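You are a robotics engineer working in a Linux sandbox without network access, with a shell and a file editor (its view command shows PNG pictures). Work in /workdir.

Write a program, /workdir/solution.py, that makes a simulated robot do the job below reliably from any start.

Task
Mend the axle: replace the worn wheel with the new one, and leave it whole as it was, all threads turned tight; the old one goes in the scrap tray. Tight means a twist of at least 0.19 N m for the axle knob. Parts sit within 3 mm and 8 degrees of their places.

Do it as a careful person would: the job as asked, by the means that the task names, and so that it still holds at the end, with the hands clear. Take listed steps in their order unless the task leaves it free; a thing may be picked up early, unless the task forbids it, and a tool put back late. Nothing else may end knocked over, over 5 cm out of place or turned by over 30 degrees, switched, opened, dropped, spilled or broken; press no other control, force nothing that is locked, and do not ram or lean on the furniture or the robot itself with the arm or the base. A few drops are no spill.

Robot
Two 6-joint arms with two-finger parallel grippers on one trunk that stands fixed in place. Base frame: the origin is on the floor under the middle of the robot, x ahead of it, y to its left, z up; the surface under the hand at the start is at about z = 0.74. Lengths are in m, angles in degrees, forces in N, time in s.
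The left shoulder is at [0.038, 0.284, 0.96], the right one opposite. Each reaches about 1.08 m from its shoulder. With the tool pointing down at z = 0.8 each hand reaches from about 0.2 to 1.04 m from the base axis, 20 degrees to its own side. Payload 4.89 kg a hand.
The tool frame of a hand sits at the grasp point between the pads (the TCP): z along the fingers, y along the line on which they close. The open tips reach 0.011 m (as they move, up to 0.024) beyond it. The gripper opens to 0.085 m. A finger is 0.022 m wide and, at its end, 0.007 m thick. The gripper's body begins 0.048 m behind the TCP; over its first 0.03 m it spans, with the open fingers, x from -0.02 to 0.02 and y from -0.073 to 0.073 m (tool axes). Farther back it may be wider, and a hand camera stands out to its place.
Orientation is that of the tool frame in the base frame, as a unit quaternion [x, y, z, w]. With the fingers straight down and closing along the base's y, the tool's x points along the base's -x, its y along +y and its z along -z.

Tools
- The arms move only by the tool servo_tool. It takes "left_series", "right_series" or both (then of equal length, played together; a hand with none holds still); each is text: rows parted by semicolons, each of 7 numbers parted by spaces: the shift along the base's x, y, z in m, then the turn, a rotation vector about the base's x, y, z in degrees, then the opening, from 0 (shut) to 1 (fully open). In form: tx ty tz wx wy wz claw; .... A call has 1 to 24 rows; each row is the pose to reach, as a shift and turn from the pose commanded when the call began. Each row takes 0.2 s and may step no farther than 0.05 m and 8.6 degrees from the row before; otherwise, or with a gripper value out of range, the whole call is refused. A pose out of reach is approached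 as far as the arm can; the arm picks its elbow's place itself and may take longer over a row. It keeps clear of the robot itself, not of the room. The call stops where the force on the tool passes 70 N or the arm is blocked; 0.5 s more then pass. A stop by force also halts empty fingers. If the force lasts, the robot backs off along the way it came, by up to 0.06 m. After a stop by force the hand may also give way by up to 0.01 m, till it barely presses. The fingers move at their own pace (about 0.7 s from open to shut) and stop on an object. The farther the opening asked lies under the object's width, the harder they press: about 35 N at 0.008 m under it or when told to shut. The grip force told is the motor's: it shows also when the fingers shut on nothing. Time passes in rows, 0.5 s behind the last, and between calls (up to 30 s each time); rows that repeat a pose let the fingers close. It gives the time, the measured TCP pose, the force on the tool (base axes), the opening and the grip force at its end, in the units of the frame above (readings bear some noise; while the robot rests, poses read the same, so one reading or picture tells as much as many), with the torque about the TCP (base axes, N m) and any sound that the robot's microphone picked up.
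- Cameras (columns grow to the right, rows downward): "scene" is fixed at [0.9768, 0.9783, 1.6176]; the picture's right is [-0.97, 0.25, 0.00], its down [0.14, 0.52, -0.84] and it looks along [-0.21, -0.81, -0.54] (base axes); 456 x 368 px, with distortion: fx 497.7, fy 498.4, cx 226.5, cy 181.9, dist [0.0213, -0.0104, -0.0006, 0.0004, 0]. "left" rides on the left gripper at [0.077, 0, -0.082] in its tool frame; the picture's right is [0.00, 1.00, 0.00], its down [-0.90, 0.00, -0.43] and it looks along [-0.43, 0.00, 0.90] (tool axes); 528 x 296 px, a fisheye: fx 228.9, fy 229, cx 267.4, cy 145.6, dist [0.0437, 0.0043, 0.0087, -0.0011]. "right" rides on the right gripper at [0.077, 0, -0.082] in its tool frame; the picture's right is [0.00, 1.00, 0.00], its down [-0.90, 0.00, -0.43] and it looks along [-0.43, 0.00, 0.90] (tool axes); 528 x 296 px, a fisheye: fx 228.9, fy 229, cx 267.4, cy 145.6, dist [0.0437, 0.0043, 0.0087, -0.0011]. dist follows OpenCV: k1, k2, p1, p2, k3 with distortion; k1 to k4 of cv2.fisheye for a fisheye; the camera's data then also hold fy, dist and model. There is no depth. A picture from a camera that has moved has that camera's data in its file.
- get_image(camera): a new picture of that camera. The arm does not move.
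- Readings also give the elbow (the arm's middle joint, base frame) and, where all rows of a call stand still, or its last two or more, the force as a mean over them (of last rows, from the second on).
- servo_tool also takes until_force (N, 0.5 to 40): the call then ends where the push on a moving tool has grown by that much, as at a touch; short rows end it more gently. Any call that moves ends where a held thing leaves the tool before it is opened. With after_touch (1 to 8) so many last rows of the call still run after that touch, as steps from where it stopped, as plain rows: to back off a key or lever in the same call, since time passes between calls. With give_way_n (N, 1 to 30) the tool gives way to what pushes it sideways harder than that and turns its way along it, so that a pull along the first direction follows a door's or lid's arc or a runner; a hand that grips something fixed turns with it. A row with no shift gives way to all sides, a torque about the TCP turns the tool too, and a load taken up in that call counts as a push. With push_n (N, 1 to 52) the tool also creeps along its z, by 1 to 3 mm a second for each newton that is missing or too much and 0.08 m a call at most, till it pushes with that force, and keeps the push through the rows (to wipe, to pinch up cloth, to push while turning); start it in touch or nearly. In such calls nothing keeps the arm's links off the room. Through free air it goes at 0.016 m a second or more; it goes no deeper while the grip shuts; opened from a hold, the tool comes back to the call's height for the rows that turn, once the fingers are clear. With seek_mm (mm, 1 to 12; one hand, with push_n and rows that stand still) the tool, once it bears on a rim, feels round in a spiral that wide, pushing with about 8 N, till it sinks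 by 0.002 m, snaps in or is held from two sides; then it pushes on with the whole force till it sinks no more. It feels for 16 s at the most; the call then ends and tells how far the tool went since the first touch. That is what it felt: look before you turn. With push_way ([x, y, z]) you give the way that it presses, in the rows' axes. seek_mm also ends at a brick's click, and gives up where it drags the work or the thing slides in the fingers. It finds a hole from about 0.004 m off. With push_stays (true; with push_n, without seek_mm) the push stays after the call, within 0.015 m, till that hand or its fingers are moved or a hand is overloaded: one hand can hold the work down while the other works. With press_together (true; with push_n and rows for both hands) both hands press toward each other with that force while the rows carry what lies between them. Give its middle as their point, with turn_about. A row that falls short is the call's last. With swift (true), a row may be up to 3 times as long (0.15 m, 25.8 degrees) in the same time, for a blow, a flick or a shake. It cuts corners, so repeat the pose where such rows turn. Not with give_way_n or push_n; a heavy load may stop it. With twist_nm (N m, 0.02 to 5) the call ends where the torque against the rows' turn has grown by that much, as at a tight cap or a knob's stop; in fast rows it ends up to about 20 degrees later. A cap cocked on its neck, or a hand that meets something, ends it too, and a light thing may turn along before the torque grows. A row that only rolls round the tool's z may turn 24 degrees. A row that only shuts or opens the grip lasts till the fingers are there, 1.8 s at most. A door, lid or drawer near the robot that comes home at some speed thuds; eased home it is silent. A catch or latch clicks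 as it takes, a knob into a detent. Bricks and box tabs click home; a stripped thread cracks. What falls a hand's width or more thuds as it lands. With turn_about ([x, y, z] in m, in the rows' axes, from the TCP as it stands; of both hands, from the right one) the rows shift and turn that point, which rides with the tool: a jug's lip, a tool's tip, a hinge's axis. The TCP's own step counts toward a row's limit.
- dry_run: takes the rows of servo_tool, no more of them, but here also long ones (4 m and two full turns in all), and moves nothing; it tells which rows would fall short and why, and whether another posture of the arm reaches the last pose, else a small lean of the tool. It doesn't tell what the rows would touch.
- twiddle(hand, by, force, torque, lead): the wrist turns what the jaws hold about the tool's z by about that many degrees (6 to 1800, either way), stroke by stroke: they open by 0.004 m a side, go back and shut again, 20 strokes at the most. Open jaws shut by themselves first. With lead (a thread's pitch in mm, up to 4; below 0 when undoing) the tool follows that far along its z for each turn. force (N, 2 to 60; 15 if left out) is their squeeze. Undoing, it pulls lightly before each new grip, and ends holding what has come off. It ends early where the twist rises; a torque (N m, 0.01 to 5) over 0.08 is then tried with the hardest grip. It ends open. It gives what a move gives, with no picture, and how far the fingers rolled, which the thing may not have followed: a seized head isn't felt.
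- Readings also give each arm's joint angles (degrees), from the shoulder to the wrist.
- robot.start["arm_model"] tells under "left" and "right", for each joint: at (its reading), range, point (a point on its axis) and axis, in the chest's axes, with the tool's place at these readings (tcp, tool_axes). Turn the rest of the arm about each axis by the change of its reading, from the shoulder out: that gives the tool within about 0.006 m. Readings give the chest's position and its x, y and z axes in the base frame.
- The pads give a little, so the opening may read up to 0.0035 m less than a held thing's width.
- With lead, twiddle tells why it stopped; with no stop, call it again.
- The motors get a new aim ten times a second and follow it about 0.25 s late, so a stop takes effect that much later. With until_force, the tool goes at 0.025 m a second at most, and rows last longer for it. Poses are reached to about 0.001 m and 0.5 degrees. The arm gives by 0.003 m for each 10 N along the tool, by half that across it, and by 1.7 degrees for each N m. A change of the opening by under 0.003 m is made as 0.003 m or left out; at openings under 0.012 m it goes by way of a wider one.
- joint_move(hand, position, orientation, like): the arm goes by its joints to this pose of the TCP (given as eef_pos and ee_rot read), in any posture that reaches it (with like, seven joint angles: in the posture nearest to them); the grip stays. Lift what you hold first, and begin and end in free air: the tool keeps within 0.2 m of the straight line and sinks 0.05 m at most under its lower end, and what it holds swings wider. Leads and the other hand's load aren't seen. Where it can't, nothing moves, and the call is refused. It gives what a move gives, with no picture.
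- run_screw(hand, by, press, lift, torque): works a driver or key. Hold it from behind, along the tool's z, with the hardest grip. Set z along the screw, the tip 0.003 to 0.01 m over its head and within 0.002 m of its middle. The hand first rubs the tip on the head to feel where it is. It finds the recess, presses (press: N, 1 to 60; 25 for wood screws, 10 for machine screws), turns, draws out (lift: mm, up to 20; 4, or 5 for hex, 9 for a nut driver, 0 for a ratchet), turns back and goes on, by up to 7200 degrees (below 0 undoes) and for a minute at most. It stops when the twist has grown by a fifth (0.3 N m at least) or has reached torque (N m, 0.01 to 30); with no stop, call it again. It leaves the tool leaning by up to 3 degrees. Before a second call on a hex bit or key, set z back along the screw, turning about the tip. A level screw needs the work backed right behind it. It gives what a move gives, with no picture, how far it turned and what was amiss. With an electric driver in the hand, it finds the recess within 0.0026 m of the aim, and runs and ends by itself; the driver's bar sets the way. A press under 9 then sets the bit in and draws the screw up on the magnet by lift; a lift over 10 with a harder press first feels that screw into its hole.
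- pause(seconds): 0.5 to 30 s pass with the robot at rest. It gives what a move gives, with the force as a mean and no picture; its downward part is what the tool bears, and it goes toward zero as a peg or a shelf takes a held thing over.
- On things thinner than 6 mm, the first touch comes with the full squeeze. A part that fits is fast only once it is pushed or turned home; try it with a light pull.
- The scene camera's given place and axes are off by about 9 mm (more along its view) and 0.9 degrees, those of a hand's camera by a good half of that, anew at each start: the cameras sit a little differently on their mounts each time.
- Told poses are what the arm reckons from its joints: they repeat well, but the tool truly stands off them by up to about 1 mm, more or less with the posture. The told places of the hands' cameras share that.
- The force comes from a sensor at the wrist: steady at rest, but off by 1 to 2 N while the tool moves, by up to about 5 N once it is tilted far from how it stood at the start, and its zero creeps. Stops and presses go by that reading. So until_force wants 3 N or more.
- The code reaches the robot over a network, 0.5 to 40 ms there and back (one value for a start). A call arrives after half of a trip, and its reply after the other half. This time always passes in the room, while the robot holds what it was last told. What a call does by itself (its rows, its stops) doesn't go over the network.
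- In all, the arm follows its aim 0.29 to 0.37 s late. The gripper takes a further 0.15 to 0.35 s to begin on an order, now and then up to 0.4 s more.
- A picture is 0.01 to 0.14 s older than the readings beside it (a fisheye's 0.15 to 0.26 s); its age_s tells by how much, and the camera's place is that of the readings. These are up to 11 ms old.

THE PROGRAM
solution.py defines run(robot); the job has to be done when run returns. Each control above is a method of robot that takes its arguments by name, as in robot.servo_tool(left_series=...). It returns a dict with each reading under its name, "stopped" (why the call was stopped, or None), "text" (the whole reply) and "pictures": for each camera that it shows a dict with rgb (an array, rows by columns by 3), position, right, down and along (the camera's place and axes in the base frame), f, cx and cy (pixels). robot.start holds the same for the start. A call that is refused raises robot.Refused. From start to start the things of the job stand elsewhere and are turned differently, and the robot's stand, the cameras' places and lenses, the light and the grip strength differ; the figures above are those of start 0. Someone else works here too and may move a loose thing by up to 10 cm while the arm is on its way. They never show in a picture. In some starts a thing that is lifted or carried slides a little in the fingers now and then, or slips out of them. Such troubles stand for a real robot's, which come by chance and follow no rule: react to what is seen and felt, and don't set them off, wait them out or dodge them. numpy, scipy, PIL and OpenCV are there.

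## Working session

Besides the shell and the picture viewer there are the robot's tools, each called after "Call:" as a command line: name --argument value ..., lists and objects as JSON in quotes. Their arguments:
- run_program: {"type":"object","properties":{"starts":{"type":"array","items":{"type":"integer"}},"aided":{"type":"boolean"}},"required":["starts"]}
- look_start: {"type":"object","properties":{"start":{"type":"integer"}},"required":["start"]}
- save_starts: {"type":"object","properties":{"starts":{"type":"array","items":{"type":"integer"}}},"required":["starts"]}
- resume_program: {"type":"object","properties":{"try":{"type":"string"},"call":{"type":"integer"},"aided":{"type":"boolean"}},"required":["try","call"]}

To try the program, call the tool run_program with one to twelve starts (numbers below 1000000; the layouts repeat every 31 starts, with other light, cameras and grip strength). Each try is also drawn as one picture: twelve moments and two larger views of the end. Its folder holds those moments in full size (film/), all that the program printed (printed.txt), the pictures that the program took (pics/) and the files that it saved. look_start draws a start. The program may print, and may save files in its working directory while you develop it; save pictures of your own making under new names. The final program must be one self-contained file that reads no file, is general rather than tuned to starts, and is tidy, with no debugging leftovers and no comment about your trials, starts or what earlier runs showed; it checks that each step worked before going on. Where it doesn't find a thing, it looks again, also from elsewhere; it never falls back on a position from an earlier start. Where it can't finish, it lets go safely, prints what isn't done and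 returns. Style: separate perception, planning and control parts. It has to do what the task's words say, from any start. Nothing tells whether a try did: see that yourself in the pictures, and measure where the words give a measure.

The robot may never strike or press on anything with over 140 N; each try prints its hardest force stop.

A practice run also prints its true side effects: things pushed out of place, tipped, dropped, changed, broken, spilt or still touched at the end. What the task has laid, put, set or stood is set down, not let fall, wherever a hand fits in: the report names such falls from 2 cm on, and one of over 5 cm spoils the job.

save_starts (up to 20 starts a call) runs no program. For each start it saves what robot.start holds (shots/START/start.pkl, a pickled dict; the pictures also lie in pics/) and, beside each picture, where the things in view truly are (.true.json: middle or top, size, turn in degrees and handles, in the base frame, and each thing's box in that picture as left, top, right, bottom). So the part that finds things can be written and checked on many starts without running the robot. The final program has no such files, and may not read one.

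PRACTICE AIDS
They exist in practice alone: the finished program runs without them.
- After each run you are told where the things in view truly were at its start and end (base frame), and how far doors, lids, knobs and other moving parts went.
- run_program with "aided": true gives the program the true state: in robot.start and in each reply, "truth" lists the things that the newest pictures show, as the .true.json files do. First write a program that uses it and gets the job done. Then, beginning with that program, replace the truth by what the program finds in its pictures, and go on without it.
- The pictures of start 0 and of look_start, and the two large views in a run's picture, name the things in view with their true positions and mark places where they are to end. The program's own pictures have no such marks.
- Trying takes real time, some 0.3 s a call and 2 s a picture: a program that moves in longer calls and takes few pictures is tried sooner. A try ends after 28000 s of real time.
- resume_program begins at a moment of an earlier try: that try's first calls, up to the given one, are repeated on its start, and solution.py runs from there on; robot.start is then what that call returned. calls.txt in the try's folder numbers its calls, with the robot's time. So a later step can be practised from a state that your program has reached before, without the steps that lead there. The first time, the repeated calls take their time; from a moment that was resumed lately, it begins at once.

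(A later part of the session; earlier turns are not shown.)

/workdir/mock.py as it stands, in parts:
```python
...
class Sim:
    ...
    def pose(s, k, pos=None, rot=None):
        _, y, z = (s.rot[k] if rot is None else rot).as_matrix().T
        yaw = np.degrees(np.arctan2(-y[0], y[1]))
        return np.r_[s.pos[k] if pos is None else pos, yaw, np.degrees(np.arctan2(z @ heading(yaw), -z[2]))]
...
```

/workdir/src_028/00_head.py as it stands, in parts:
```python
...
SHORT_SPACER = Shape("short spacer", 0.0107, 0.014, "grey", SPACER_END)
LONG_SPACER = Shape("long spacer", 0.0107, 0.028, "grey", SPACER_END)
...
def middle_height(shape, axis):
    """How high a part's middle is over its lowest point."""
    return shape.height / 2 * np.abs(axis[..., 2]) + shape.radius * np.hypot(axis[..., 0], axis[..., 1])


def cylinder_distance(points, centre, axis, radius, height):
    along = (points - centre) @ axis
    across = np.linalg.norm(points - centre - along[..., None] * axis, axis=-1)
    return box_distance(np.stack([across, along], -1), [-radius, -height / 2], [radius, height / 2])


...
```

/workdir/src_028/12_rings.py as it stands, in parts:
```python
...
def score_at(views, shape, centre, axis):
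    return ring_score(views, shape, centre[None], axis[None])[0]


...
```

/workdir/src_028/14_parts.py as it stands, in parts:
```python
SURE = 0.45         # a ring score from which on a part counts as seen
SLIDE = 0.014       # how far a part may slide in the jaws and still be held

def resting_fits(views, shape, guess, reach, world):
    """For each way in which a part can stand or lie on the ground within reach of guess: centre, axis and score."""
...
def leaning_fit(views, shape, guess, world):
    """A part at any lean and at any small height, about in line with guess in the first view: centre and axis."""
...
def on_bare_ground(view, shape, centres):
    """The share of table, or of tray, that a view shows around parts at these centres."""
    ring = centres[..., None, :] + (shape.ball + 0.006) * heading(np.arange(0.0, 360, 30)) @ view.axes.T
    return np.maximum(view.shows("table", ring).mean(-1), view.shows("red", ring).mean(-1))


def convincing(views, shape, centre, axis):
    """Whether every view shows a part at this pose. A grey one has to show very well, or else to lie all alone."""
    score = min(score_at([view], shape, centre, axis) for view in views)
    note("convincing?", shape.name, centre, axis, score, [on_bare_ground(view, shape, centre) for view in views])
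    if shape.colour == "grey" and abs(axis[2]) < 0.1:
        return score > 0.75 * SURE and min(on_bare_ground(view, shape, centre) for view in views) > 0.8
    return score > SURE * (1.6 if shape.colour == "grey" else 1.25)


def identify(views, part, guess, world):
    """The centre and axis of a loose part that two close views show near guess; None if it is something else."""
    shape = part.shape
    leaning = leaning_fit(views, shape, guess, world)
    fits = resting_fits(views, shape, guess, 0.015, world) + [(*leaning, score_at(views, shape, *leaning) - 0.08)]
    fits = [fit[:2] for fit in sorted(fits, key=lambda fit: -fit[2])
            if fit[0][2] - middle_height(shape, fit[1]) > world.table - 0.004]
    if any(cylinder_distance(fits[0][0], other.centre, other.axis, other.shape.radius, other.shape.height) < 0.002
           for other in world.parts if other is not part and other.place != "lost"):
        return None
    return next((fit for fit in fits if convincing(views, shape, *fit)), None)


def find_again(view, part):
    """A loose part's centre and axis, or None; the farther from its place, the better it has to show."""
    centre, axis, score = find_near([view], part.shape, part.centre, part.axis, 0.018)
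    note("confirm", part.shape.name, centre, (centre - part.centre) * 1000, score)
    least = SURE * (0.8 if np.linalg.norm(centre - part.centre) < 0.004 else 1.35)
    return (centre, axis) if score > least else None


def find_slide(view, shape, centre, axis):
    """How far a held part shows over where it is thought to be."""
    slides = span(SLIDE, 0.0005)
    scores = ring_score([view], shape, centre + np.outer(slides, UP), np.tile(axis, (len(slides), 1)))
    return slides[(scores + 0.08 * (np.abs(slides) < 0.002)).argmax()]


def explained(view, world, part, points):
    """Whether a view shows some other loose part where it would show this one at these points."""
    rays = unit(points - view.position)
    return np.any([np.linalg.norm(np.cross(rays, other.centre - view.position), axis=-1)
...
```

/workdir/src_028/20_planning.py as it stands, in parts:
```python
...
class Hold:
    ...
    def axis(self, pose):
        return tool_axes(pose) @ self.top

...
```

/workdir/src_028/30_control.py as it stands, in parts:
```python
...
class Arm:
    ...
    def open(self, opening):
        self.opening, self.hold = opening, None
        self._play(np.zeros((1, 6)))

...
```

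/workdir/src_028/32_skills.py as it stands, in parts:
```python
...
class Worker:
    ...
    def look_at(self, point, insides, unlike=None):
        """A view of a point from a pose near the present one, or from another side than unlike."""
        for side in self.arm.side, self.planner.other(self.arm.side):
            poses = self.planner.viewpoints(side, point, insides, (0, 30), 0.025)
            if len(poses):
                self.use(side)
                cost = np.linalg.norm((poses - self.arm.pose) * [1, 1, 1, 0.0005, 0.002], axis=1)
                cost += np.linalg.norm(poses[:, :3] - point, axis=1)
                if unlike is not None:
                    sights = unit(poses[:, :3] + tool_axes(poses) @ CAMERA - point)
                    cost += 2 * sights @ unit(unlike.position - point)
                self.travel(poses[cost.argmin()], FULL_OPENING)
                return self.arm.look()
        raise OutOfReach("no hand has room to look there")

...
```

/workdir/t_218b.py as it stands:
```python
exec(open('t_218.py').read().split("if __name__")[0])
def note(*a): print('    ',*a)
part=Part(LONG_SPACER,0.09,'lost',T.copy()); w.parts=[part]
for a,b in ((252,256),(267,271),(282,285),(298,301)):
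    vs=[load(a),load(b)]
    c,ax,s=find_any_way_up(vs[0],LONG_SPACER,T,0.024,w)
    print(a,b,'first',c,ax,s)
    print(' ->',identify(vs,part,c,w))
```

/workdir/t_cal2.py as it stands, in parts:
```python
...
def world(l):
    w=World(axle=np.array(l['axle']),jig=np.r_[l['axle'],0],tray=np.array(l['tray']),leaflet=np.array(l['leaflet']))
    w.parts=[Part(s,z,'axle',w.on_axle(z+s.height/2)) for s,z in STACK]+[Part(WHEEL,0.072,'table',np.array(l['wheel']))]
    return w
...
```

```bash
cd /workdir && python3 - <<'E'
import re
p='src/14_parts.py'; s=open(p).read()
a=s.index('def convincing'); b=s.index('def find_again')
s=s[:a]+'''def convincing(views, shape, centre, axis):
    """Whether every view shows a part at this pose. A toppled grey one has to show very well, or to lie all alone."""
    score = min(score_at([view], shape, centre, axis) for view in views)
    note("convincing?", shape.name, centre, axis, score, [on_bare_ground(view, shape, centre) for view in views])
    if shape.colour != "grey":
        return score > 1.25 * SURE
    if axis[2] > 0.99:
        return score > 1.1 * SURE
    alone = abs(axis[2]) < 0.1 and min(on_bare_ground(view, shape, centre) for view in views) > 0.8
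    return score > SURE * (0.75 if alone else 1.6)


def ranked_fits(views, shape, guess, world):
    """The ways in which a part may rest or lean near guess, as centre, axis and merit; the best first.

    A leaning part counts less for its freedom, and an upright grey one because glints can mimic its bright end.
    """
    leaning = leaning_fit(views, shape, guess, world)
    fits = resting_fits(views, shape, guess, 0.015, world) + [(*leaning, score_at(views, shape, *leaning) - 0.08)]
    fits = [(centre, axis, score - GLINT * abs(axis[2]) * (shape.colour == "grey")) for centre, axis, score in fits
            if centre[2] - middle_height(shape, axis) > world.table - 0.004]
    return sorted(fits, key=lambda fit: -fit[2])


def identify(views, part, guess, world):
    """The centre and axis of a loose part that two close views show near guess; None if it is something else."""
    shape = part.shape
    fits = ranked_fits(views, shape, guess, world)
    centre, _, merit = fits[0]
    if any(cylinder_distance(centre, other.centre, other.axis, other.shape.radius, other.shape.height) < 0.002
           for other in world.parts if other is not part and other.place != "lost"):
        return None
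    if shape.colour == "grey":
        twin = LONG_SPACER if shape is SHORT_SPACER else SHORT_SPACER
        if resting_fits(views, twin, guess, 0.015, world)[0][2] - GLINT > merit:
            return None
    return next((fit[:2] for fit in fits if fit[2] > merit - 0.1 and convincing(views, shape, *fit[:2])), None)


'''+s[b:]
s=s.replace('''SLIDE = 0.014 ''','''GLINT = 0.12        # how much of an upright grey part's score may come from glints
SLIDE = 0.014 ''')
open(p,'w').write(s)
p='src/32_skills.py'; s=open(p).read()
s=s.replace('''        """A view of a point from a pose near the present one, or from another side than unlike."""''','''        """A view of a point from as steeply above as there is room for, or from another side than unlike."""''')
s=s.replace('''                if unlike is not None:
                    sights''','''                if unlike is None:
                    cost += 0.01 * poses[:, 4]
                else:
                    sights''')
open(p,'w').write(s)
E
python3 t_218b.py | grep -- '->' ; python3 rp.py 019_start100 019_start101 019_start109 019_start114 019_start116 019_start122 019_start93 019_start94 019_start95 019_start96 2>&1 | tail -12
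```

```text
 -> (array([ 0.8895, -0.0403,  0.754 ]), array([0., 0., 1.]))
 -> (array([ 0.8895, -0.0399,  0.754 ]), array([0., 0., 1.]))
 -> (array([ 0.8894, -0.0401,  0.754 ]), array([0., 0., 1.]))
 -> (array([ 0.8882, -0.0412,  0.754 ]), array([0., 0., 1.]))
019_start100 83
019_start101 76
019_start109 80
019_start114 80
019_start116 71
019_start122 91
019_start93 61
019_start94 65
019_start95 66
019_start96 73
```

```bash
cd /workdir && (python3 t_id.py 0 019_start100 019_start101 019_start109 019_start114 019_start116 019_start122 019_start93 019_start94 019_start95 019_start96 > v/id1.txt 2>&1 &) ; python3 t_id.py 0 016_start63 016_start65 016_start68 016_start69 016_start72 016_start73 017_start83 018_start85 018_start88 018_start90 018_start92 > v/id2.txt 2>&1; sleep 20; cat v/id1.txt v/id2.txt | cut -c1-130
```

```text
00 60 wheel | truth wheel d 3 z 0.749 tilt 0 | err 2.0 tilt 0 | 0:0.77/1.0
00 193 worn wheel | truth worn wheel d 1 z 0.753 tilt 0 | err 0.9 tilt 0 | 0:0.75/0.9
00 220 wheel | truth wheel d 0 z 0.749 tilt 0 | err 0.5 tilt 0 | 0:0.80/0.6
00 247 wheel | truth wheel d 1 z 0.749 tilt 0 | err 1.3 tilt 0 | 0:0.78/0.5
00 258 long spacer | truth long spacer d 1 z 0.750 tilt 90 | err 1.0 tilt 90 | 90:0.63/0.9
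01 56 wheel | truth wheel d 1 z 0.749 tilt 0 | err 0.9 tilt 0 | 0:0.79/1.0
01 177 wheel | truth wheel d 1 z 0.749 tilt 180 | err 0.7 tilt 0 | 0:0.81/1.0
01 211 worn wheel | truth worn wheel d 1 z 0.749 tilt 0 | err 0.8 tilt 0 | 0:0.83/0.5
01 226 worn wheel | truth worn wheel d 1 z 0.749 tilt 0 | err 1.0 tilt 0 | 0:0.89/0.8
01 301 wheel | truth wheel d 1 z 0.749 tilt 180 | err 0.8 tilt 0 | 0:0.77/0.8
09 55 wheel | truth wheel d 1 z 0.749 tilt 0 | err 1.1 tilt 0 | 0:0.74/1.0
09 135 wheel | truth wheel d 1 z 0.749 tilt 0 | err 0.6 tilt 0 | 0:0.83/1.0
09 178 wheel | truth wheel d 2 z 0.749 tilt 0 | err 1.1 tilt 0 | 0:0.82/0.9
09 279 wheel | truth wheel d 1 z 0.749 tilt 180 | err 1.6 tilt 0 | 0:0.78/1.0
09 357 knob | truth axle knob d 1 z 0.748 tilt 0 | err 1.0 tilt 0 | 0:0.95/1.0
14 62 wheel | truth wheel d 0 z 0.749 tilt 0 | err 1.2 tilt 0 | 0:0.75/1.0
14 144 wheel | truth wheel d 1 z 0.749 tilt 0 | err 0.6 tilt 0 | 0:0.80/1.0
14 216 wheel | truth wheel d 1 z 0.749 tilt 0 | err 1.3 tilt 0 | 0:0.84/1.0
14 326 wheel | truth wheel d 2 z 0.749 tilt 0 | err 1.0 tilt 0 | 0:0.79/0.8
14 355 wheel | truth wheel d 2 z 0.749 tilt 0 | err 1.1 tilt 0 | 0:0.80/0.8
16 56 wheel | truth wheel d 1 z 0.749 tilt 0 | err 1.0 tilt 0 | 0:0.78/1.0
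16 134 wheel | truth wheel d 2 z 0.749 tilt 0 | err 1.6 tilt 0 | 0:0.78/1.0
16 170 wheel | truth wheel d 2 z 0.749 tilt 0 | err 0.9 tilt 0 | 0:0.76/1.0
16 216 worn wheel | truth worn wheel d 1 z 0.749 tilt 0 | err 1.5 tilt 0 | 0:0.76/1.0
22 56 wheel | truth wheel d 2 z 0.749 tilt 0 | err 1.6 tilt 0 | 0:0.81/1.0
22 266 wheel | truth wheel d 53 z 0.749 tilt 0 | None | 90:0.11/0.7 42:0.11/0.7 0:0.18/0.6
93 58 wheel | truth wheel d 1 z 0.749 tilt 0 | err 0.7 tilt 0 | 0:0.82/0.9
93 140 wheel | truth wheel d 2 z 0.749 tilt 180 | err 1.1 tilt 0 | 0:0.79/1.0
93 262 wheel | truth wheel d 3 z 0.749 tilt 0 | err 1.9 tilt 0 | 0:0.79/1.0
94 55 wheel | truth wheel d 2 z 0.749 tilt 0 | err 1.2 tilt 0 | 0:0.78/1.0
94 184 worn wheel | truth worn wheel d 1 z 0.749 tilt 0 | err 1.2 tilt 0 | 0:0.86/0.8
94 311 wheel | truth wheel d 2 z 0.749 tilt 0 | err 2.5 tilt 0 | 0:0.77/0.9
95 59 wheel | truth wheel d 1 z 0.749 tilt 0 | err 0.8 tilt 0 | 0:0.83/1.0
95 131 wheel | truth wheel d 11 z 0.759 tilt 30 | err 1.8 tilt 28 | 28:0.83/0.7
95 303 wheel | truth wheel d 1 z 0.749 tilt 0 | err 0.9 tilt 0 | 0:0.77/0.9
95 331 wheel | truth wheel d 1 z 0.749 tilt 0 | err 1.1 tilt 0 | 0:0.77/1.0
96 58 wheel | truth wheel d 1 z 0.749 tilt 0 | err 0.7 tilt 0 | 0:0.81/0.9
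96 166 wheel | truth wheel d 20 z 0.758 tilt 25 | err 1.4 tilt 26 | 26:0.60/0.8
96 210 worn wheel | truth worn wheel d 2 z 0.749 tilt 0 | err 0.7 tilt 0 | 0:0.87/0.9
96 241 worn wheel | truth worn wheel d 1 z 0.749 tilt 0 | err 0.6 tilt 0 | 0:0.91/0.9
63 265 wheel | truth wheel d 1 z 0.749 tilt 0 | err 1.0 tilt 0 | 0:0.79/1.0
68 181 long spacer | truth long spacer d 2 z 0.754 tilt 0 | err 1.3 tilt 0 | 0:0.56/1.0
69 167 wheel | truth wheel d 1 z 0.749 tilt 0 | err 0.8 tilt 0 | 0:0.82/1.0
73 178 wheel | truth wheel d 1 z 0.749 tilt 0 | err 1.0 tilt 0 | 0:0.83/0.9
83 37 wheel | truth wheel d 1 z 0.749 tilt 0 | err 0.7 tilt 0 | 0:0.81/1.0
85 36 wheel | truth wheel d 1 z 0.749 tilt 0 | err 1.6 tilt 0 | 0:0.77/1.0
85 106 wheel | truth wheel d 2 z 0.749 tilt 0 | None | 
85 122 short spacer | truth wheel d 4 z 0.749 tilt 0 | None | 
85 156 wheel | truth wheel d 2 z 0.749 tilt 0 | err 1.7 tilt 0 | 0:0.72/1.0
85 237 wheel | truth wheel d 1 z 0.749 tilt 0 | err 0.9 tilt 0 | 0:0.76/1.0
85 247 short spacer | truth wheel d 12 z 0.749 tilt 0 | None | 
85 256 wheel | truth wheel d 24 z 0.749 tilt 0 | None | 
85 344 short spacer | truth worn wheel d 499 z 0.753 tilt 0 | None | 90:0.20/0.2 81:0.25/0.2
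85 405 wheel | truth wheel d 2 z 0.749 tilt 180 | err 1.8 tilt 0 | 0:0.74/1.0
85 421 short spacer | truth worn wheel d 458 z 0.753 tilt 0 | None | 90:0.17/0.2
85 431 short spacer | truth worn wheel d 69 z 0.753 tilt 0 | None | 90:0.53/0.5 87:0.42/0.5
85 445 short spacer | truth worn wheel d 58 z 0.753 tilt 0 | None | 79:0.57/0.5 90:0.37/0.5
85 455 short spacer | truth scrap tray d 393 z 0.755 tilt 0 | None | 90:0.07/0.4
85 462 short spacer | truth worn wheel d 76 z 0.753 tilt 0 | None | 46:0.50/0.5 90:0.34/0.5
85 471 short spacer | truth short spacer d 3 z 0.750 tilt 90 | err 4.4 tilt 90 | 90:0.52/1.0
85 488 short spacer | truth short spacer d 7 z 0.750 tilt 90 | err 6.5 tilt 90 | 90:0.42/1.0
85 498 short spacer | truth short spacer d 7 z 0.750 tilt 90 | err 5.9 tilt 90 | 90:0.41/1.0
85 515 short spacer | truth short spacer d 7 z 0.750 tilt 90 | err 6.2 tilt 90 | 90:0.41/1.0
85 532 short spacer | truth short spacer d 7 z 0.750 tilt 90 | err 6.2 tilt 90 | 90:0.41/1.0
85 542 short spacer | truth short spacer d 6 z 0.750 tilt 90 | err 9.3 tilt 90 | 90:0.52/1.0
85 559 short spacer | truth short spacer d 7 z 0.750 tilt 90 | err 1.8 tilt 90 | 90:0.47/1.0
88 37 wheel | truth wheel d 1 z 0.749 tilt 0 | err 1.1 tilt 0 | 0:0.83/0.9
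88 240 wheel | truth wheel d 1 z 0.749 tilt 0 | None | 
90 39 wheel | truth wheel d 0 z 0.749 tilt 0 | err 0.2 tilt 0 | 0:0.74/1.0
90 167 worn wheel | truth worn wheel d 1 z 0.749 tilt 0 | err 0.8 tilt 0 | 0:0.70/1.0
90 262 long spacer | truth short spacer d 15 z 0.747 tilt 0 | None | 
90 294 long spacer | truth long spacer d 42 z 0.782 tilt 0 | err 2.0 tilt 1 | 1:0.65/0.4
90 304 long spacer | truth wheel d 7 z 0.749 tilt 0 | None | 
90 315 long spacer | truth short spacer d 16 z 0.747 tilt 0 | None | 
90 330 long spacer | truth short spacer d 9 z 0.747 tilt 0 | None | 
90 346 long spacer | truth long spacer d 42 z 0.782 tilt 0 | err 2.5 tilt 3 | 90:0.37/0.5 3:0.69/0.4
90 356 long spacer | truth wheel d 7 z 0.749 tilt 0 | None | 
90 367 long spacer | truth short spacer d 16 z 0.747 tilt 0 | None | 
92 41 wheel | truth wheel d 1 z 0.749 tilt 0 | err 0.9 tilt 0 | 0:0.85/1.0
92 113 knob | truth axle knob d 1 z 0.748 tilt 0 | err 1.3 tilt 0 | 0:0.93/1.0
92 174 wheel | truth wheel d 1 z 0.749 tilt 180 | err 1.3 tilt 0 | 0:0.83/1.0
92 245 wheel | truth wheel d 1 z 0.749 tilt 0 | err 1.0 tilt 0 | 0:0.84/0.9
92 263 wheel | truth wheel d 1 z 0.749 tilt 0 | err 1.0 tilt 0 | 0:0.84/0.9
92 281 wheel | truth wheel d 1 z 0.749 tilt 0 | err 0.9 tilt 0 | 0:0.85/0.9
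92 299 wheel | truth wheel d 1 z 0.749 tilt 0 | err 1.0 tilt 0 | 0:0.85/0.9
92 317 wheel | truth wheel d 1 z 0.749 tilt 0 | err 1.2 tilt 0 | 0:0.84/0.9
92 335 wheel | truth wheel d 1 z 0.749 tilt 0 | err 0.8 tilt 0 | 0:0.85/0.9
92 353 wheel | truth wheel d 1 z 0.749 tilt 0 | err 1.0 tilt 0 | 0:0.85/0.9
92 371 wheel | truth wheel d 1 z 0.749 tilt 0 | err 1.0 tilt 0 | 0:0.84/0.9
92 389 wheel | truth wheel d 0 z 0.749 tilt 0 | err 0.7 tilt 0 | 0:0.85/0.9
```

```bash
cd /workdir; cat sab.py; cat build.sh; (timeout 550 python3 mock.py 0 24 2 > v/m0.txt 2>&1 &); timeout 550 python3 mock.py 1 24 2 > v/m1.txt 2>&1; sleep 5; cat v/m0.txt v/m1.txt | cut -c1-160
```

```text
# ---- development only: let go of carried parts now and then, to practise the recovery
_RNG = []
_move = Arm.move
_DROPS = []
def _sab_move(self, goal, step=0.04, **options):
    if not _RNG: _RNG.append(np.random.default_rng(int(abs(self.robot.start['left_eef_pos'][0]) * 1e5) + SAB_SEED))
    rng = _RNG[0]
    if self.hold is not None and not options and len(_DROPS) < SAB_MAX and np.linalg.norm(goal[:3] - self.pose[:3]) > 0.06 and rng.random() < SAB_P.get(self.hold.part.shape.name, 0):
        _move(self, self.pose + rng.uniform(0.05, 0.9) * (goal - self.pose))
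        _DROPS.append(1); note('DROP', self.hold.part.shape.name, self.hold.centre(self.pose))
        was = self.opening; self.opening = self.hold.part.shape.width + 0.008
        self._play(np.zeros((1, 6))); self.opening = was; self._play(np.zeros((1, 6)))
        self.stopped = 'the held thing left the tool'
        return False
    return _move(self, goal, step, **options)
Arm.move = _sab_move
SAB_SEED, SAB_MAX = 0, 3
SAB_P = {'wheel': .3, 'worn wheel': .4, 'short spacer': .0, 'long spacer': .0, 'knob': .0}
#!/bin/bash
# build.sh            dev build;  build.sh RUN CALL  dev build that replays RUN up to CALL;  build.sh final
cd /workdir
if [ "$1" = final ]; then python3 strip_notes.py; exit; fi
cat src/*.py dev.py > solution.py
if [ -n "$1" ]; then echo "RESUME = ('/workdir/runs/$1/log.pkl', $2)" >> solution.py; else echo "RESUME = None" >> solution.py; fi
0 ok 409 14s moved moved moved
2 ok 324 9s slip moved
4 FAIL 235 6s moved axle [0.85 0.2 ] leaf [  1.162   0.142 -69.045] [-0.165 -0.27 ] tray [  0.774  -0.114 -58.585] wheel [0.943 0.066] worn 0.072 {} short 0 Try
6 ok 320 8s moved
8 ok 194 4s
10 ok 334 8s moved moved
12 ok 197 3s
14 ok 313 7s
16 ok 320 8s moved
18 ok 312 6s
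20 ok 309 7s
22 ok 373 10s moved moved slip
1 ok 191 3s
3 ok 371 9s
5 ok 285 7s slip moved moved
7 ok 335 8s moved moved
9 ok 318 8s moved
11 ok 325 8s moved
13 ok 324 8s moved
15 ok 314 8s
17 ok 322 8s slip
19 ok 194 4s
21 ok 311 8s
23 ok 309 8s
```

```bash
cd /workdir && cat v/m0.txt | grep FAIL; python3 mock.py 4 2>&1 | tail -25 | cut -c1-200; cat mock.py | head -120
```

```text
4 FAIL 235 6s moved axle [0.85 0.2 ] leaf [  1.162   0.142 -69.045] [-0.165 -0.27 ] tray [  0.774  -0.114 -58.585] wheel [0.943 0.066] worn 0.072 {} short 0 Trying again: no arm has a way to move the wheel Stopped at putting the axle together: the wheel could not be put in its place. Not done: putting the axle together, tightening the knob, checking the tray.
inspect wheel [1.026 0.056 0.749] [1.026 0.065 0.749] 0.8
PRINT Trying again: no arm has a way to move the wheel
stray [1.027 0.064 0.749]
inspect wheel [1.027 0.064 0.749] [1.026 0.065 0.749] 0.8
PRINT Trying again: no arm has a way to move the wheel
stray [1.026 0.062 0.749]
inspect wheel [1.026 0.062 0.749] [1.026 0.065 0.749] 0.8
PRINT Trying again: no arm has a way to move the wheel
stray [1.028 0.061 0.749]
inspect wheel [1.028 0.061 0.749] [1.026 0.065 0.749] 0.8
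PRINT Trying again: no arm has a way to move the wheel
stray [1.032 0.065 0.749]
inspect wheel [1.032 0.065 0.749] [1.026 0.065 0.749] 0.8
PRINT Trying again: no arm has a way to move the wheel
stray [1.026 0.062 0.749]
inspect wheel [1.026 0.062 0.749] [1.026 0.065 0.749] 0.8
PRINT Trying again: no arm has a way to move the wheel
stray [1.022 0.062 0.749]
inspect wheel [1.022 0.062 0.749] [1.026 0.065 0.749] 0.8
PRINT Trying again: no arm has a way to move the wheel
stray [1.021 0.068 0.749]
inspect wheel [1.021 0.068 0.749] [1.026 0.065 0.749] 0.8
PRINT Trying again: no arm has a way to move the wheel
PRINT Stopped at putting the axle together: the wheel could not be put in its place. Not done: putting the axle together, tightening the knob, checking the tray.
4 FAIL 235 6s moved axle [0.85 0.2 ] leaf [  1.162   0.142 -69.045] [-0.165 -0.27 ] tray [  0.774  -0.114 -58.585] wheel [0.943 0.066] worn 0.072 {} short 0 Trying again: no arm has a way to move the 
"""Runs the whole job logic against a kinematic stand-in for the robot on random layouts (no pictures)."""
import pickle, glob, sys, time, traceback
import numpy as np
G = {'__name__': 'sol'}
import types; M = types.ModuleType('sol'); sys.modules['sol'] = M; G = M.__dict__
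exec(''.join(open(f).read() for f in sorted(glob.glob('src/*.py'))), G)
for k, v in list(G.items()):
    if not k.startswith('__') and k != 'run': globals()[k] = v
np.set_printoptions(precision=3, suppress=True, linewidth=200)
START = pickle.load(open('shots/0/start.pkl', 'rb'))
VERBOSE = False
LOG = []
def note(*a):
    LOG.append(a)
    if VERBOSE: print(*a)
G['note'] = note
G['print'] = lambda *a: (note('PRINT', *a), S.prints.append(a[0]))

def layout(rng):
    while True:
        sg = rng.choice([-1, 1]); axle = np.array([rng.choice([.6, .65, .7, .75, .8, .85, .85]), sg * rng.choice([.05, .1, .15, .2])])
        if sg < 0 and axle[0] < .7: continue
        yaw = -90 * sg + rng.uniform(-22, 22); lx, ly = rng.uniform(-.2, .23), rng.uniform(-.41, -.18)
        if np.hypot(lx, ly) < .222: continue
        leaf = np.r_[axle - (lx * heading(yaw) + ly * heading(yaw + 90))[:2], yaw]
        if not .45 < leaf[0] < 1.3: continue
        w = World(axle=axle, jig=np.r_[axle, 0], leaflet=leaf, tray=np.r_[axle + [rng.uniform(-.2, .13), -sg * rng.uniform(.17, .35)], rng.uniform(-90, 90)])
        wheel = np.r_[axle + [rng.uniform(-.23, .14), -sg * rng.uniform(-.04, .28)], .749]
        t = lift(w.tray[:2], .745)
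        if leaflet_distance(w.on_axle(.002), w) < .08 or leaflet_distance(t, w) < .11 or leaflet_distance(wheel, w) < .06: continue
        if tray_distance(wheel, w) < .045 or jig_distance(wheel, w) < .06 or jig_distance(t, w) < .1: continue
        if any(min(np.hypot(p[0] - .038, abs(p[1]) - .284) for p in [q]) > .99 for q in (wheel, t)): continue
        w.parts = [Part(s, z, 'axle', w.on_axle(z + s.height / 2)) for s, z in STACK] + [Part(WHEEL, .072, 'table', wheel)]
        worn = w.parts[rng.choice([2, 2, 2, 2, 2, 2, 2, 2, 4, 0, 6]) if ANYWORN else 2]; worn.shape = WORN_WHEEL; w.parts[-1].seat = worn.seat
        return w

class Sim:
    Refused = ValueError
    def __init__(s, w, rng):
        s.w, s.rng, s.prints, s.calls = w, rng, [], 0
        s.L = {k: Linkage(START, k) for k in ('left', 'right')}
        s.pos = {k: np.array([rng.uniform(.47, .56), sg * rng.uniform(.17, .26), rng.uniform(1.11, 1.22)]) for k, sg in (('left', 1), ('right', -1))}
        s.rot = {k: Rotation.from_quat([0, 1, 0, 0]) for k in s.pos}
        s.width = dict(left=.085, right=.085); s.held = dict(left=None, right=None); s.twist = dict(left=0., right=0.)
        s.turn = 2160.; s.worst = {}; s.short = 0; s.events = []
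        s.start = {**START, **s.reply(None)}; s.start['pictures'] = {k: s.pic(k) for k in ('scene', 'left', 'right')}
    def pose(s, k, pos=None, rot=None):
        _, y, z = (s.rot[k] if rot is None else rot).as_matrix().T
        yaw = np.degrees(np.arctan2(-y[0], y[1]))
        return np.r_[s.pos[k] if pos is None else pos, yaw, np.degrees(np.arctan2(z @ heading(yaw), -z[2]))]
    def pic(s, k):
        if k == 'scene': return dict(position=np.array([.9768, .9783, 1.6176]), along=np.array([-.21, -.81, -.54]))
        return dict(position=s.pos[k] + s.rot[k].apply(CAMERA), along=s.rot[k].apply([-.43, 0, .9]))
    def reply(s, stopped):
        s.calls += 1
        if s.calls > 2500: raise RuntimeError('too many calls')
        r = dict(stopped=stopped)
        for k in s.pos:
            r.update({f'{k}_eef_pos': s.pos[k].copy(), f'{k}_ee_rot': s.rot[k].as_quat(), f'{k}_width': s.width[k], f'{k}_wrist_torque': [0, 0, s.twist[k]]})
        return r
    def pause(s, seconds): return s.reply(None)
    def get_image(s, camera): return dict(pictures={camera: s.pic(camera)})
    def support(s, p, c):
        w = s.w
        if np.linalg.norm(c[:2] - w.axle) < .003:
            if p.shape is KNOB: return w.table + STACK[-1][1] + THREAD_LENGTH
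            return w.table + max([.04] + [q.seat + q.shape.height for q in w.parts if q.place == 'axle'])
        return w.ground(c)
    def floor(s, k):
        """How far the hand can still sink."""
        pose, w, knob = s.pose(k), s.w, s.w.parts[7]
        if s.held[k] is not None:
            p = s.held[k][0]
            return p.centre[2] - middle_height(p.shape, p.axis) - s.support(p, p.centre)
        if s.width[k] < .005 and knob.place == 'axle' and np.linalg.norm(pose[:2] - w.axle) < .02:
            return pose[2] - tip_reach(0) - knob.centre[2] - KNOB.height / 2
        return 1
    def jaws(s, k, want):
        w = s.w
        if s.held[k] is not None:
            p = s.held[k][0]
            if want < p.shape.width: return
            gap = s.floor(k); s.held[k] = None; s.twist[k] = 0.
            if p.place == 'hand':
                if gap > .003: s.events.append(f'FALL {p.shape.name} {gap:.3f}')
                p.centre = p.centre - gap * UP
                p.place = 'axle' if np.linalg.norm(p.centre[:2] - w.axle) < .003 else 'tray' if w.in_tray(p.centre) else 'table'
        for p in sorted(w.parts, key=lambda p: np.linalg.norm(s.pos[k] + s.rot[k].apply([0, 0, .017]) - p.centre))[:1]:
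            inside = s.rot[k].inv().apply(p.centre - s.pos[k])
            if want < p.shape.width <= s.width[k] and abs(inside[0]) < .016 and abs(inside[1]) < .01 and -.01 < inside[2] < .03:
                s.held[k] = (p, inside * [1, 0, 1], s.rot[k].inv().apply(p.axis)); s.width[k] = p.shape.width; return
        s.width[k] = want
    def watch(s, k):
        w = s.w; pose = s.pose(k)
        b = s.L[k].balls(pose[None], hand_balls(s.width[k]))[1][0]; pts, r = b[:, :3], b[:, 3]
        o = 'left' if k == 'right' else 'right'; ob = s.L[o].balls(s.pose(o)[None], hand_balls(s.width[o]))[1][0]
        d = dict(leaflet=(leaflet_distance(pts, w) - r).min(), tray=(tray_distance(pts, w, True) - r).min(), jig=(jig_distance(pts, w) - r).min(),
                 table=(pts[:, 2] - r - w.table)[18:].min(), arm=(np.linalg.norm(pts[:, None] - ob[:, :3], axis=-1) - r[:, None] - ob[:, 3]).min())
        tip = s.pos[k] + s.rot[k].apply([0, 0, .017])
        d['parts'] = min([1] + [(cylinder_distance(pts, p.centre, p.axis, p.shape.radius, p.shape.height) - r).min() for p in w.loose_parts() if np.linalg.norm(tip[:2] - p.centre[:2]) > .02])
        for n, v in d.items():
            if v < s.worst.get(n, (9,))[0]: s.worst[n] = (v, s.calls)
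    def servo_tool(s, until_force=None, push_n=None, twist_nm=None, seek_mm=None, push_way=None, **series):
        (k, text), = series.items(); k = k.split('_')[0]; w = s.w
        rows = np.array([[float(x) for x in r.split()] for r in text.split(';')]); assert 1 <= len(rows) <= 24
        p0, r0 = s.pos[k], s.rot[k]; last = np.zeros(7)
        for row in rows:
            turn = Rotation.from_rotvec(row[3:6], degrees=True) * Rotation.from_rotvec(last[3:6], degrees=True).inv()
            rollonly = np.linalg.norm(row[:3] - last[:3]) < 1e-4 and abs(abs(unit(turn.as_rotvec()) @ s.rot[k].apply([0, 0, 1])) - 1) < .01
            assert np.linalg.norm(row[:3] - last[:3]) <= .05 and np.degrees(turn.magnitude()) <= (24 if rollonly else 8.6), 'refused'
            last = row
            pos, rot = p0 + row[:3], Rotation.from_rotvec(row[3:6], degrees=True) * r0
            s.jaws(k, row[6] * .085)
            if s.L[k]._solve(s.pose(k, pos, rot)[None])[0][0] < -.02:
                s.short += 1; note('SHORT', k, s.pose(k, pos, rot)); continue
            held = s.held[k]
            if held and held[0].shape is KNOB and held[0].place == 'axle':
                knob = held[0]; a = np.degrees(turn.as_rotvec()[2]); stop = None
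                if s.turn > 0 and pos[2] > s.pos[k][2] + .001: return s.reply('force')
                if abs(a) > .01:
```

Call:
run_program --starts '[127,129,130,132,134,135]' --aided true

```text
start 127: the program ran to its end; ended at 1647 s after 836 calls; force stops 0; side effects: none; picture: runs/029_start127/film.png
truly, at the start (base frame, m): wheel middle [0.8, 0.1, 0.789], turned -90.0 degrees; wheel middle [0.682, 0.001, 0.749], turned -159.0 degrees; long spacer middle [0.8, 0.1, 0.844], turned -90.0 degrees; wheel middle [0.8, 0.1, 0.867], turned -90.0 degrees; wheel middle [0.8, 0.1, 0.899], turned -90.0 degrees; axle knob middle [0.8, 0.1, 0.918], turned -90.0 degrees; worn wheel middle [0.8, 0.1, 0.821], turned -90.0 degrees; scrap tray top [0.852, -0.075, 0.744], turned -114.0 degrees
truly, at the end (base frame, m): wheel middle [0.8, 0.1, 0.789], turned -90.0 degrees; wheel middle [0.801, 0.1, 0.821], turned -161.0 degrees; long spacer middle [0.8, 0.099, 0.844], turned 52.0 degrees; wheel middle [0.8, 0.1, 0.867], turned -90.0 degrees; short spacer middle [0.801, 0.1, 0.883], turned -70.0 degrees; wheel middle [0.801, 0.1, 0.899], turned -91.0 degrees; axle knob middle [0.8, 0.1, 0.918], turned -15.0 degrees; worn wheel middle [0.843, -0.071, 0.753], turned -98.0 degrees; scrap tray top [0.852, -0.075, 0.744], turned -114.0 degrees
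The axle is mended and the worn wheel is in the scrap tray.
real 1999 s, sim 1647 s, calls 836

start 129: the program ran to its end; ended at 904 s after 454 calls; force stops 0; side effects: none; picture: runs/029_start129/film.png
truly, at the start (base frame, m): wheel middle [0.6, 0.2, 0.789], turned -90.0 degrees; short spacer middle [0.6, 0.2, 0.805], turned -90.0 degrees; wheel middle [0.476, 0.061, 0.749], turned 3.0 degrees; long spacer middle [0.6, 0.2, 0.844], turned -90.0 degrees; wheel middle [0.6, 0.2, 0.867], turned -90.0 degrees; short spacer middle [0.6, 0.2, 0.883], turned -90.0 degrees; wheel middle [0.6, 0.2, 0.899], turned -90.0 degrees; axle knob middle [0.6, 0.2, 0.918], turned -90.0 degrees; worn wheel middle [0.6, 0.2, 0.821], turned -90.0 degrees; scrap tray top [0.623, -0.121, 0.744], turned -72.0 degrees
truly, at the end (base frame, m): wheel middle [0.6, 0.2, 0.789], turned -90.0 degrees; short spacer middle [0.6, 0.2, 0.805], turned -90.0 degrees; wheel middle [0.6, 0.2, 0.821], turned -11.0 degrees; long spacer middle [0.6, 0.2, 0.844], turned -120.0 degrees; wheel middle [0.6, 0.199, 0.867], turned -90.0 degrees; short spacer middle [0.6, 0.2, 0.883], turned 60.0 degrees; wheel middle [0.6, 0.2, 0.899], turned -89.0 degrees; axle knob middle [0.6, 0.2, 0.918], turned -6.0 degrees; worn wheel middle [0.636, -0.117, 0.753], turned -60.0 degrees; scrap tray top [0.623, -0.121, 0.744], turned -72.0 degrees
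The axle is mended and the worn wheel is in the scrap tray.
real 1228 s, sim 904 s, calls 454

start 130: the program ran to its end; ended at 871 s after 431 calls; force stops 0; side effects: none; picture: runs/029_start130/film.png
truly, at the start (base frame, m): wheel middle [0.8, 0.1, 0.789], turned -90.0 degrees; wheel middle [0.895, 0.045, 0.749], turned -59.0 degrees; long spacer middle [0.8, 0.1, 0.844], turned -90.0 degrees; wheel middle [0.8, 0.1, 0.867], turned -90.0 degrees; wheel middle [0.8, 0.1, 0.899], turned -90.0 degrees; axle knob middle [0.8, 0.1, 0.918], turned -90.0 degrees; worn wheel middle [0.8, 0.1, 0.821], turned -90.0 degrees; scrap tray top [0.726, -0.111, 0.744], turned -91.0 degrees; scrap tray middle [0.726, -0.111, 0.755], turned -91.0 degrees
truly, at the end (base frame, m): wheel middle [0.8, 0.1, 0.789], turned -89.0 degrees; wheel middle [0.895, 0.045, 0.749], turned -59.0 degrees; long spacer middle [0.777, 0.039, 0.755], turned -133.0 degrees; wheel middle [0.801, 0.275, 0.749], turned -75.0 degrees; short spacer middle [0.65, 0.026, 0.747], turned -97.0 degrees; wheel middle [0.701, 0.225, 0.749], turned -83.0 degrees; axle knob middle [0.676, 0.125, 0.748], turned -30.0 degrees; worn wheel middle [0.8, 0.1, 0.821], turned -89.0 degrees; scrap tray top [0.726, -0.117, 0.744], turned -92.0 degrees
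Stopped at taking the axle apart: the long spacer is nowhere to be seen. Not done: taking the axle apart, scrapping the worn wheel, putting the axle together, tightening the knob, checking the tray.
real 1101 s, sim 871 s, calls 431

start 132: the program ran to its end; ended at 938 s after 473 calls; force stops 0; side effects: none; picture: runs/029_start132/film.png
truly, at the start (base frame, m): wheel middle [0.85, -0.1, 0.789], turned 90.0 degrees; wheel middle [0.882, 0.063, 0.749], turned 114.0 degrees; long spacer middle [0.85, -0.1, 0.844], turned 90.0 degrees; wheel middle [0.85, -0.1, 0.867], turned 90.0 degrees; wheel middle [0.85, -0.1, 0.899], turned 90.0 degrees; axle knob middle [0.85, -0.1, 0.918], turned 90.0 degrees; worn wheel middle [0.85, -0.1, 0.821], turned 90.0 degrees; scrap tray top [0.839, 0.214, 0.744], turned 77.0 degrees; axle leaflet middle [0.602, -0.096, 0.873], turned 87.0 degrees; scrap tray middle [0.839, 0.214, 0.755], turned 77.0 degrees
truly, at the end (base frame, m): wheel middle [0.85, -0.1, 0.789], turned 90.0 degrees; short spacer middle [0.85, -0.1, 0.805], turned 90.0 degrees; wheel middle [0.882, 0.063, 0.749], turned 114.0 degrees; long spacer middle [0.721, -0.005, 0.75], turned -2.0 degrees; wheel middle [0.875, -0.3, 0.749], turned 99.0 degrees; short spacer middle [0.866, -0.199, 0.747], turned 42.0 degrees; wheel middle [0.775, -0.35, 0.749], turned 68.0 degrees; axle knob middle [0.775, -0.249, 0.748], turned -175.0 degrees; worn wheel middle [0.85, -0.1, 0.821], turned 90.0 degrees; scrap tray top [0.839, 0.214, 0.744], turned 77.0 degrees
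Stopped at taking the axle apart: the long spacer is nowhere to be seen. Not done: taking the axle apart, scrapping the worn wheel, putting the axle together, tightening the knob, checking the tray.
real 1175 s, sim 938 s, calls 473

start 134: the program ran to its end; ended at 929 s after 475 calls; force stops 0; side effects: none; picture: runs/029_start134/film.png
truly, at the start (base frame, m): wheel middle [0.65, 0.15, 0.789], turned -90.0 degrees; wheel middle [0.48, -0.009, 0.749], turned -141.0 degrees; long spacer middle [0.65, 0.15, 0.844], turned -90.0 degrees; wheel middle [0.65, 0.15, 0.867], turned -90.0 degrees; wheel middle [0.65, 0.15, 0.899], turned -90.0 degrees; axle knob middle [0.65, 0.15, 0.918], turned -90.0 degrees; worn wheel middle [0.65, 0.15, 0.821], turned -90.0 degrees; scrap tray top [0.669, -0.124, 0.744], turned -98.0 degrees
truly, at the end (base frame, m): wheel middle [0.65, 0.15, 0.789], turned -90.0 degrees; wheel middle [0.48, -0.009, 0.749], turned -141.0 degrees; long spacer middle [0.745, 0.28, 0.75], turned 88.0 degrees; wheel middle [0.775, 0.175, 0.749], turned -165.0 degrees; short spacer middle [0.769, 0.281, 0.747], turned -73.0 degrees; wheel middle [0.526, 0.225, 0.749], turned -83.0 degrees; axle knob middle [0.526, 0.125, 0.748], turned -15.0 degrees; worn wheel middle [0.65, 0.15, 0.821], turned -90.0 degrees; scrap tray top [0.669, -0.124, 0.744], turned -98.0 degrees
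Stopped at taking the axle apart: the long spacer is nowhere to be seen. Not done: taking the axle apart, scrapping the worn wheel, putting the axle together, tightening the knob, checking the tray.
real 1130 s, sim 929 s, calls 475

start 135: the program ran to its end; ended at 903 s after 462 calls; force stops 0; side effects: none; picture: runs/029_start135/film.png
truly, at the start (base frame, m): wheel middle [0.75, 0.15, 0.789], turned -90.0 degrees; wheel middle [0.705, -0.121, 0.749], turned 51.0 degrees; long spacer middle [0.75, 0.15, 0.844], turned -90.0 degrees; wheel middle [0.75, 0.15, 0.867], turned -90.0 degrees; wheel middle [0.75, 0.15, 0.899], turned -90.0 degrees; axle knob middle [0.75, 0.15, 0.918], turned -90.0 degrees; worn wheel middle [0.75, 0.15, 0.821], turned -90.0 degrees; scrap tray top [0.86, -0.183, 0.744], turned -80.0 degrees
truly, at the end (base frame, m): wheel middle [0.75, 0.15, 0.789], turned -90.0 degrees; wheel middle [0.75, 0.15, 0.821], turned 74.0 degrees; long spacer middle [0.75, 0.15, 0.844], turned -164.0 degrees; wheel middle [0.75, 0.15, 0.867], turned -96.0 degrees; short spacer middle [0.75, 0.15, 0.883], turned -122.0 degrees; wheel middle [0.75, 0.15, 0.899], turned -90.0 degrees; axle knob middle [0.75, 0.15, 0.918], turned -11.0 degrees; worn wheel middle [0.862, -0.181, 0.753], turned -74.0 degrees; scrap tray top [0.86, -0.183, 0.744], turned -80.0 degrees
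The axle is mended and the worn wheel is in the scrap tray.
real 1168 s, sim 903 s, calls 462
```

```bash
cd /workdir && for s in 130 132 134; do echo == $s; awk '/DROP long/{f=1} f' runs/029_start$s/notes.txt | head -24 | cut -c1-170; done; echo == 127; grep -E "DROP|PRINT" runs/029_start127/notes.txt | cut -c1-150
```

```text
== 130
 162   323 DROP long spacer [0.7203 0.1004 0.9189]
 164   326 PRINT Trying again: the arm stopped on its way: the held thing left the tool
 171   345 felt False
 179   357 stray [0.6544 -0.0099 0.754]
 182   362 inspect long spacer [0.6544 -0.0099 0.754] [0.6467 0.016 0.754] 0.5835
 186   369 stray [1.057 -0.1055 0.7507]
 190   381 inspect long spacer [1.057 -0.1055 0.7507] [1.056 -0.0824 0.7507] 0.4678
 197   395 stray [0.7788 0.0445 0.7507]
 201   400 inspect long spacer [0.7788 0.0445 0.7507] [0.7809 0.0667 0.7777] 0.5575
 206   409 convincing? long spacer [0.7972 0.0803 0.7777] [0.6999 0.7143 0] 0.3712 (0.2041, 0.01416)
 206   409 convincing? long spacer [0.7892 0.0576 0.754] [0.2274 -0.9172 0.327] 0.5489 (0.1667, 0.1318)
 206   409 stray [0.6289 0.0508 0.754]
 209   415 inspect long spacer [0.6289 0.0508 0.754] [0.6436 0.0285 0.754] 0.8213
 216   429 stray [0.978 0.0575 0.7507]
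 219   433 inspect long spacer [0.978 0.0575 0.7507] [0.9958 0.0496 0.754] 0.302
 225   445 stray [1.135 0.6162 0.754]
 229   456 inspect long spacer [1.135 0.6162 0.754] [1.156 0.613 0.754] 0.08242
 238   470 stray [0.3417 0.1143 0.7507]
 241   475 inspect long spacer [0.3417 0.1143 0.7507] [0.3674 0.0904 0.7507] 0.1758
 244   480 stray [0.9789 -0.5905 0.7507]
 248   490 inspect long spacer [0.9789 -0.5905 0.7507] [0.9945 -0.5732 0.7507] 0.6672
 251   494 convincing? long spacer [0.999 -0.5725 0.7507] [-0.1791 0.9838 0] 0.2302 (0.2056, 0.1148)
 251   494 convincing? long spacer [0.9951 -0.5729 0.7537] [0.0984 -0.9951 0.0074] 0.1977 (0.2072, 0.1302)
 251   494 stray [0.9274 0.0247 0.7507]
== 132
 173   357 DROP long spacer [0.8264 -0.1397 0.9638]
 175   360 PRINT Trying again: the arm stopped on its way: the held thing left the tool
 182   378 felt False
 188   387 stray [0.7077 -0.0197 0.7513]
 191   391 inspect long spacer [0.7077 -0.0197 0.7513] [0.7108 -0.0046 0.7513] 0.7943
 195   395 convincing? long spacer [0.711 0 0.7513] [0.9997 0.0227 0] 0.4258 (0.8104, 0.3238)
 195   395 convincing? long spacer [0.7136 -0.0045 0.7658] [-0.9521 0.0577 0.3002] 0.4632 (0.7341, 0.3816)
 195   395 stray [0.7625 0.5798 0.7513]
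 201   409 inspect long spacer [0.7625 0.5798 0.7513] [0.7753 0.5733 0.7513] 0.3555
 205   417 convincing? long spacer [0.79 0.5563 0.7513] [-0.7168 0.6973 0] 0.1236 (0.5025, 0.4856)
 205   417 convincing? long spacer [0.7801 0.5744 0.7632] [0.0026 -0.9267 0.3757] 0.06783 (0.621, 0)
 206   417 stray [0.577 0.4179 0.7513]
 209   423 inspect long spacer [0.577 0.4179 0.7513] [0.5679 0.441 0.7546] 0.05079
 215   434 stray [0.848 -0.1778 0.7513]
 219   445 inspect long spacer [0.848 -0.1778 0.7513] [0.8676 -0.1931 0.7546] 0.8404
 227   458 stray [0.7201 0.5816 0.7513]
 231   468 inspect long spacer [0.7201 0.5816 0.7513] [0.6953 0.5947 0.7513] 0.4176
 235   475 convincing? long spacer [0.7035 0.593 0.7513] [-0.5168 0.8561 0] 0.2279 (0.1006, 0.1613)
 235   475 convincing? long spacer [0.7094 0.5972 0.7942] [-0.5303 0.8477 0.0109] 0.3502 (0.2769, 0.3823)
 235   475 stray [1.058 0.5501 0.7513]
 238   480 inspect long spacer [1.058 0.5501 0.7513] [1.037 0.5357 0.7513] 0.5362
 241   484 convincing? long spacer [1.031 0.5357 0.7513] [-0.0012 1 0] 0.06973 (0.7464, 0.5591)
 241   484 convincing? long spacer [1.001 0.5377 0.7851] [-0.9322 0.3617 0.0114] 0.1155 (0.5833, 0.2067)
 244   490 stray [0.6808 -0.1383 0.7513]
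== 134
 161   329 DROP long spacer [0.6509 0.241 0.8949]
 163   332 PRINT Trying again: the arm stopped on its way: the held thing left the tool
 171   350 felt False
 174   354 stray [1.108 -0.1753 0.7511]
 178   363 inspect long spacer [1.108 -0.1753 0.7511] [1.108 -0.1528 0.7544] 0.1958
 178   363 stray [0.922 0.0759 0.7544]
 181   367 stray [0.7688 0.2684 0.7544]
 184   371 inspect long spacer [0.7688 0.2684 0.7544] [0.7642 0.2649 0.7544] 0.6877
 189   376 stray [0.777 -0.5316 0.7544]
 193   385 inspect long spacer [0.777 -0.5316 0.7544] [0.7545 -0.543 0.7511] 0.3603
 196   392 convincing? long spacer [0.7517 -0.5417 0.7511] [0.817 0.5766 0] 0.1689 (0.1667, 0.1469)
 196   392 stray [0.7362 -0.5845 0.7544]
 199   397 inspect long spacer [0.7362 -0.5845 0.7544] [0.7643 -0.5599 0.7511] 0.6222
 203   404 convincing? long spacer [0.7589 -0.56 0.7736] [0.5252 -0.8494 0.0513] 0.5178 (0.1983, 0.07749)
 203   404 convincing? long spacer [0.7811 -0.5658 0.7511] [-0.5081 0.8613 0] 0.2827 (0.1739, 0.1016)
 210   420 stray [0.4935 0.2092 0.7511]
 213   425 inspect long spacer [0.4935 0.2092 0.7511] [0.5184 0.2294 0.7511] 0.6018
 216   431 stray [0.7042 0.2879 0.7544]
 219   436 inspect long spacer [0.7042 0.2879 0.7544] [0.7086 0.2825 0.7544] 0.5489
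 224   442 convincing? long spacer [0.7163 0.2776 0.7511] [0.9991 0.0425 0] 0.1583 (1, 0.8334)
 228   449 stray [0.5441 0.2589 0.7511]
 231   453 inspect long spacer [0.5441 0.2589 0.7511] [0.5309 0.2317 0.7544] 0.8389
 238   464 stray [1.213 -0.3836 0.7511]
 241   468 stray [0.9281 0.3414 0.7511]
== 127
 133   279 DROP short spacer [0.8004 0.2623 0.8133]
 135   282 PRINT Trying again: the arm stopped on its way: the held thing left the tool
 165   346 DROP long spacer [0.7152 0.1431 0.9053]
 167   349 PRINT Trying again: the arm stopped on its way: the held thing left the tool
 258   533 PRINT Trying again: there is no room to grip the long spacer
 274   562 PRINT Trying again: the long spacer is not where it was
 471   935 PRINT Trying again: the long spacer is not where it was
 514  1012 PRINT Trying again: the long spacer is not where it was
 661  1294 PRINT Trying again: the long spacer is not where it was
 836  1647 PRINT The axle is mended and the worn wheel is in the scrap tray.
```

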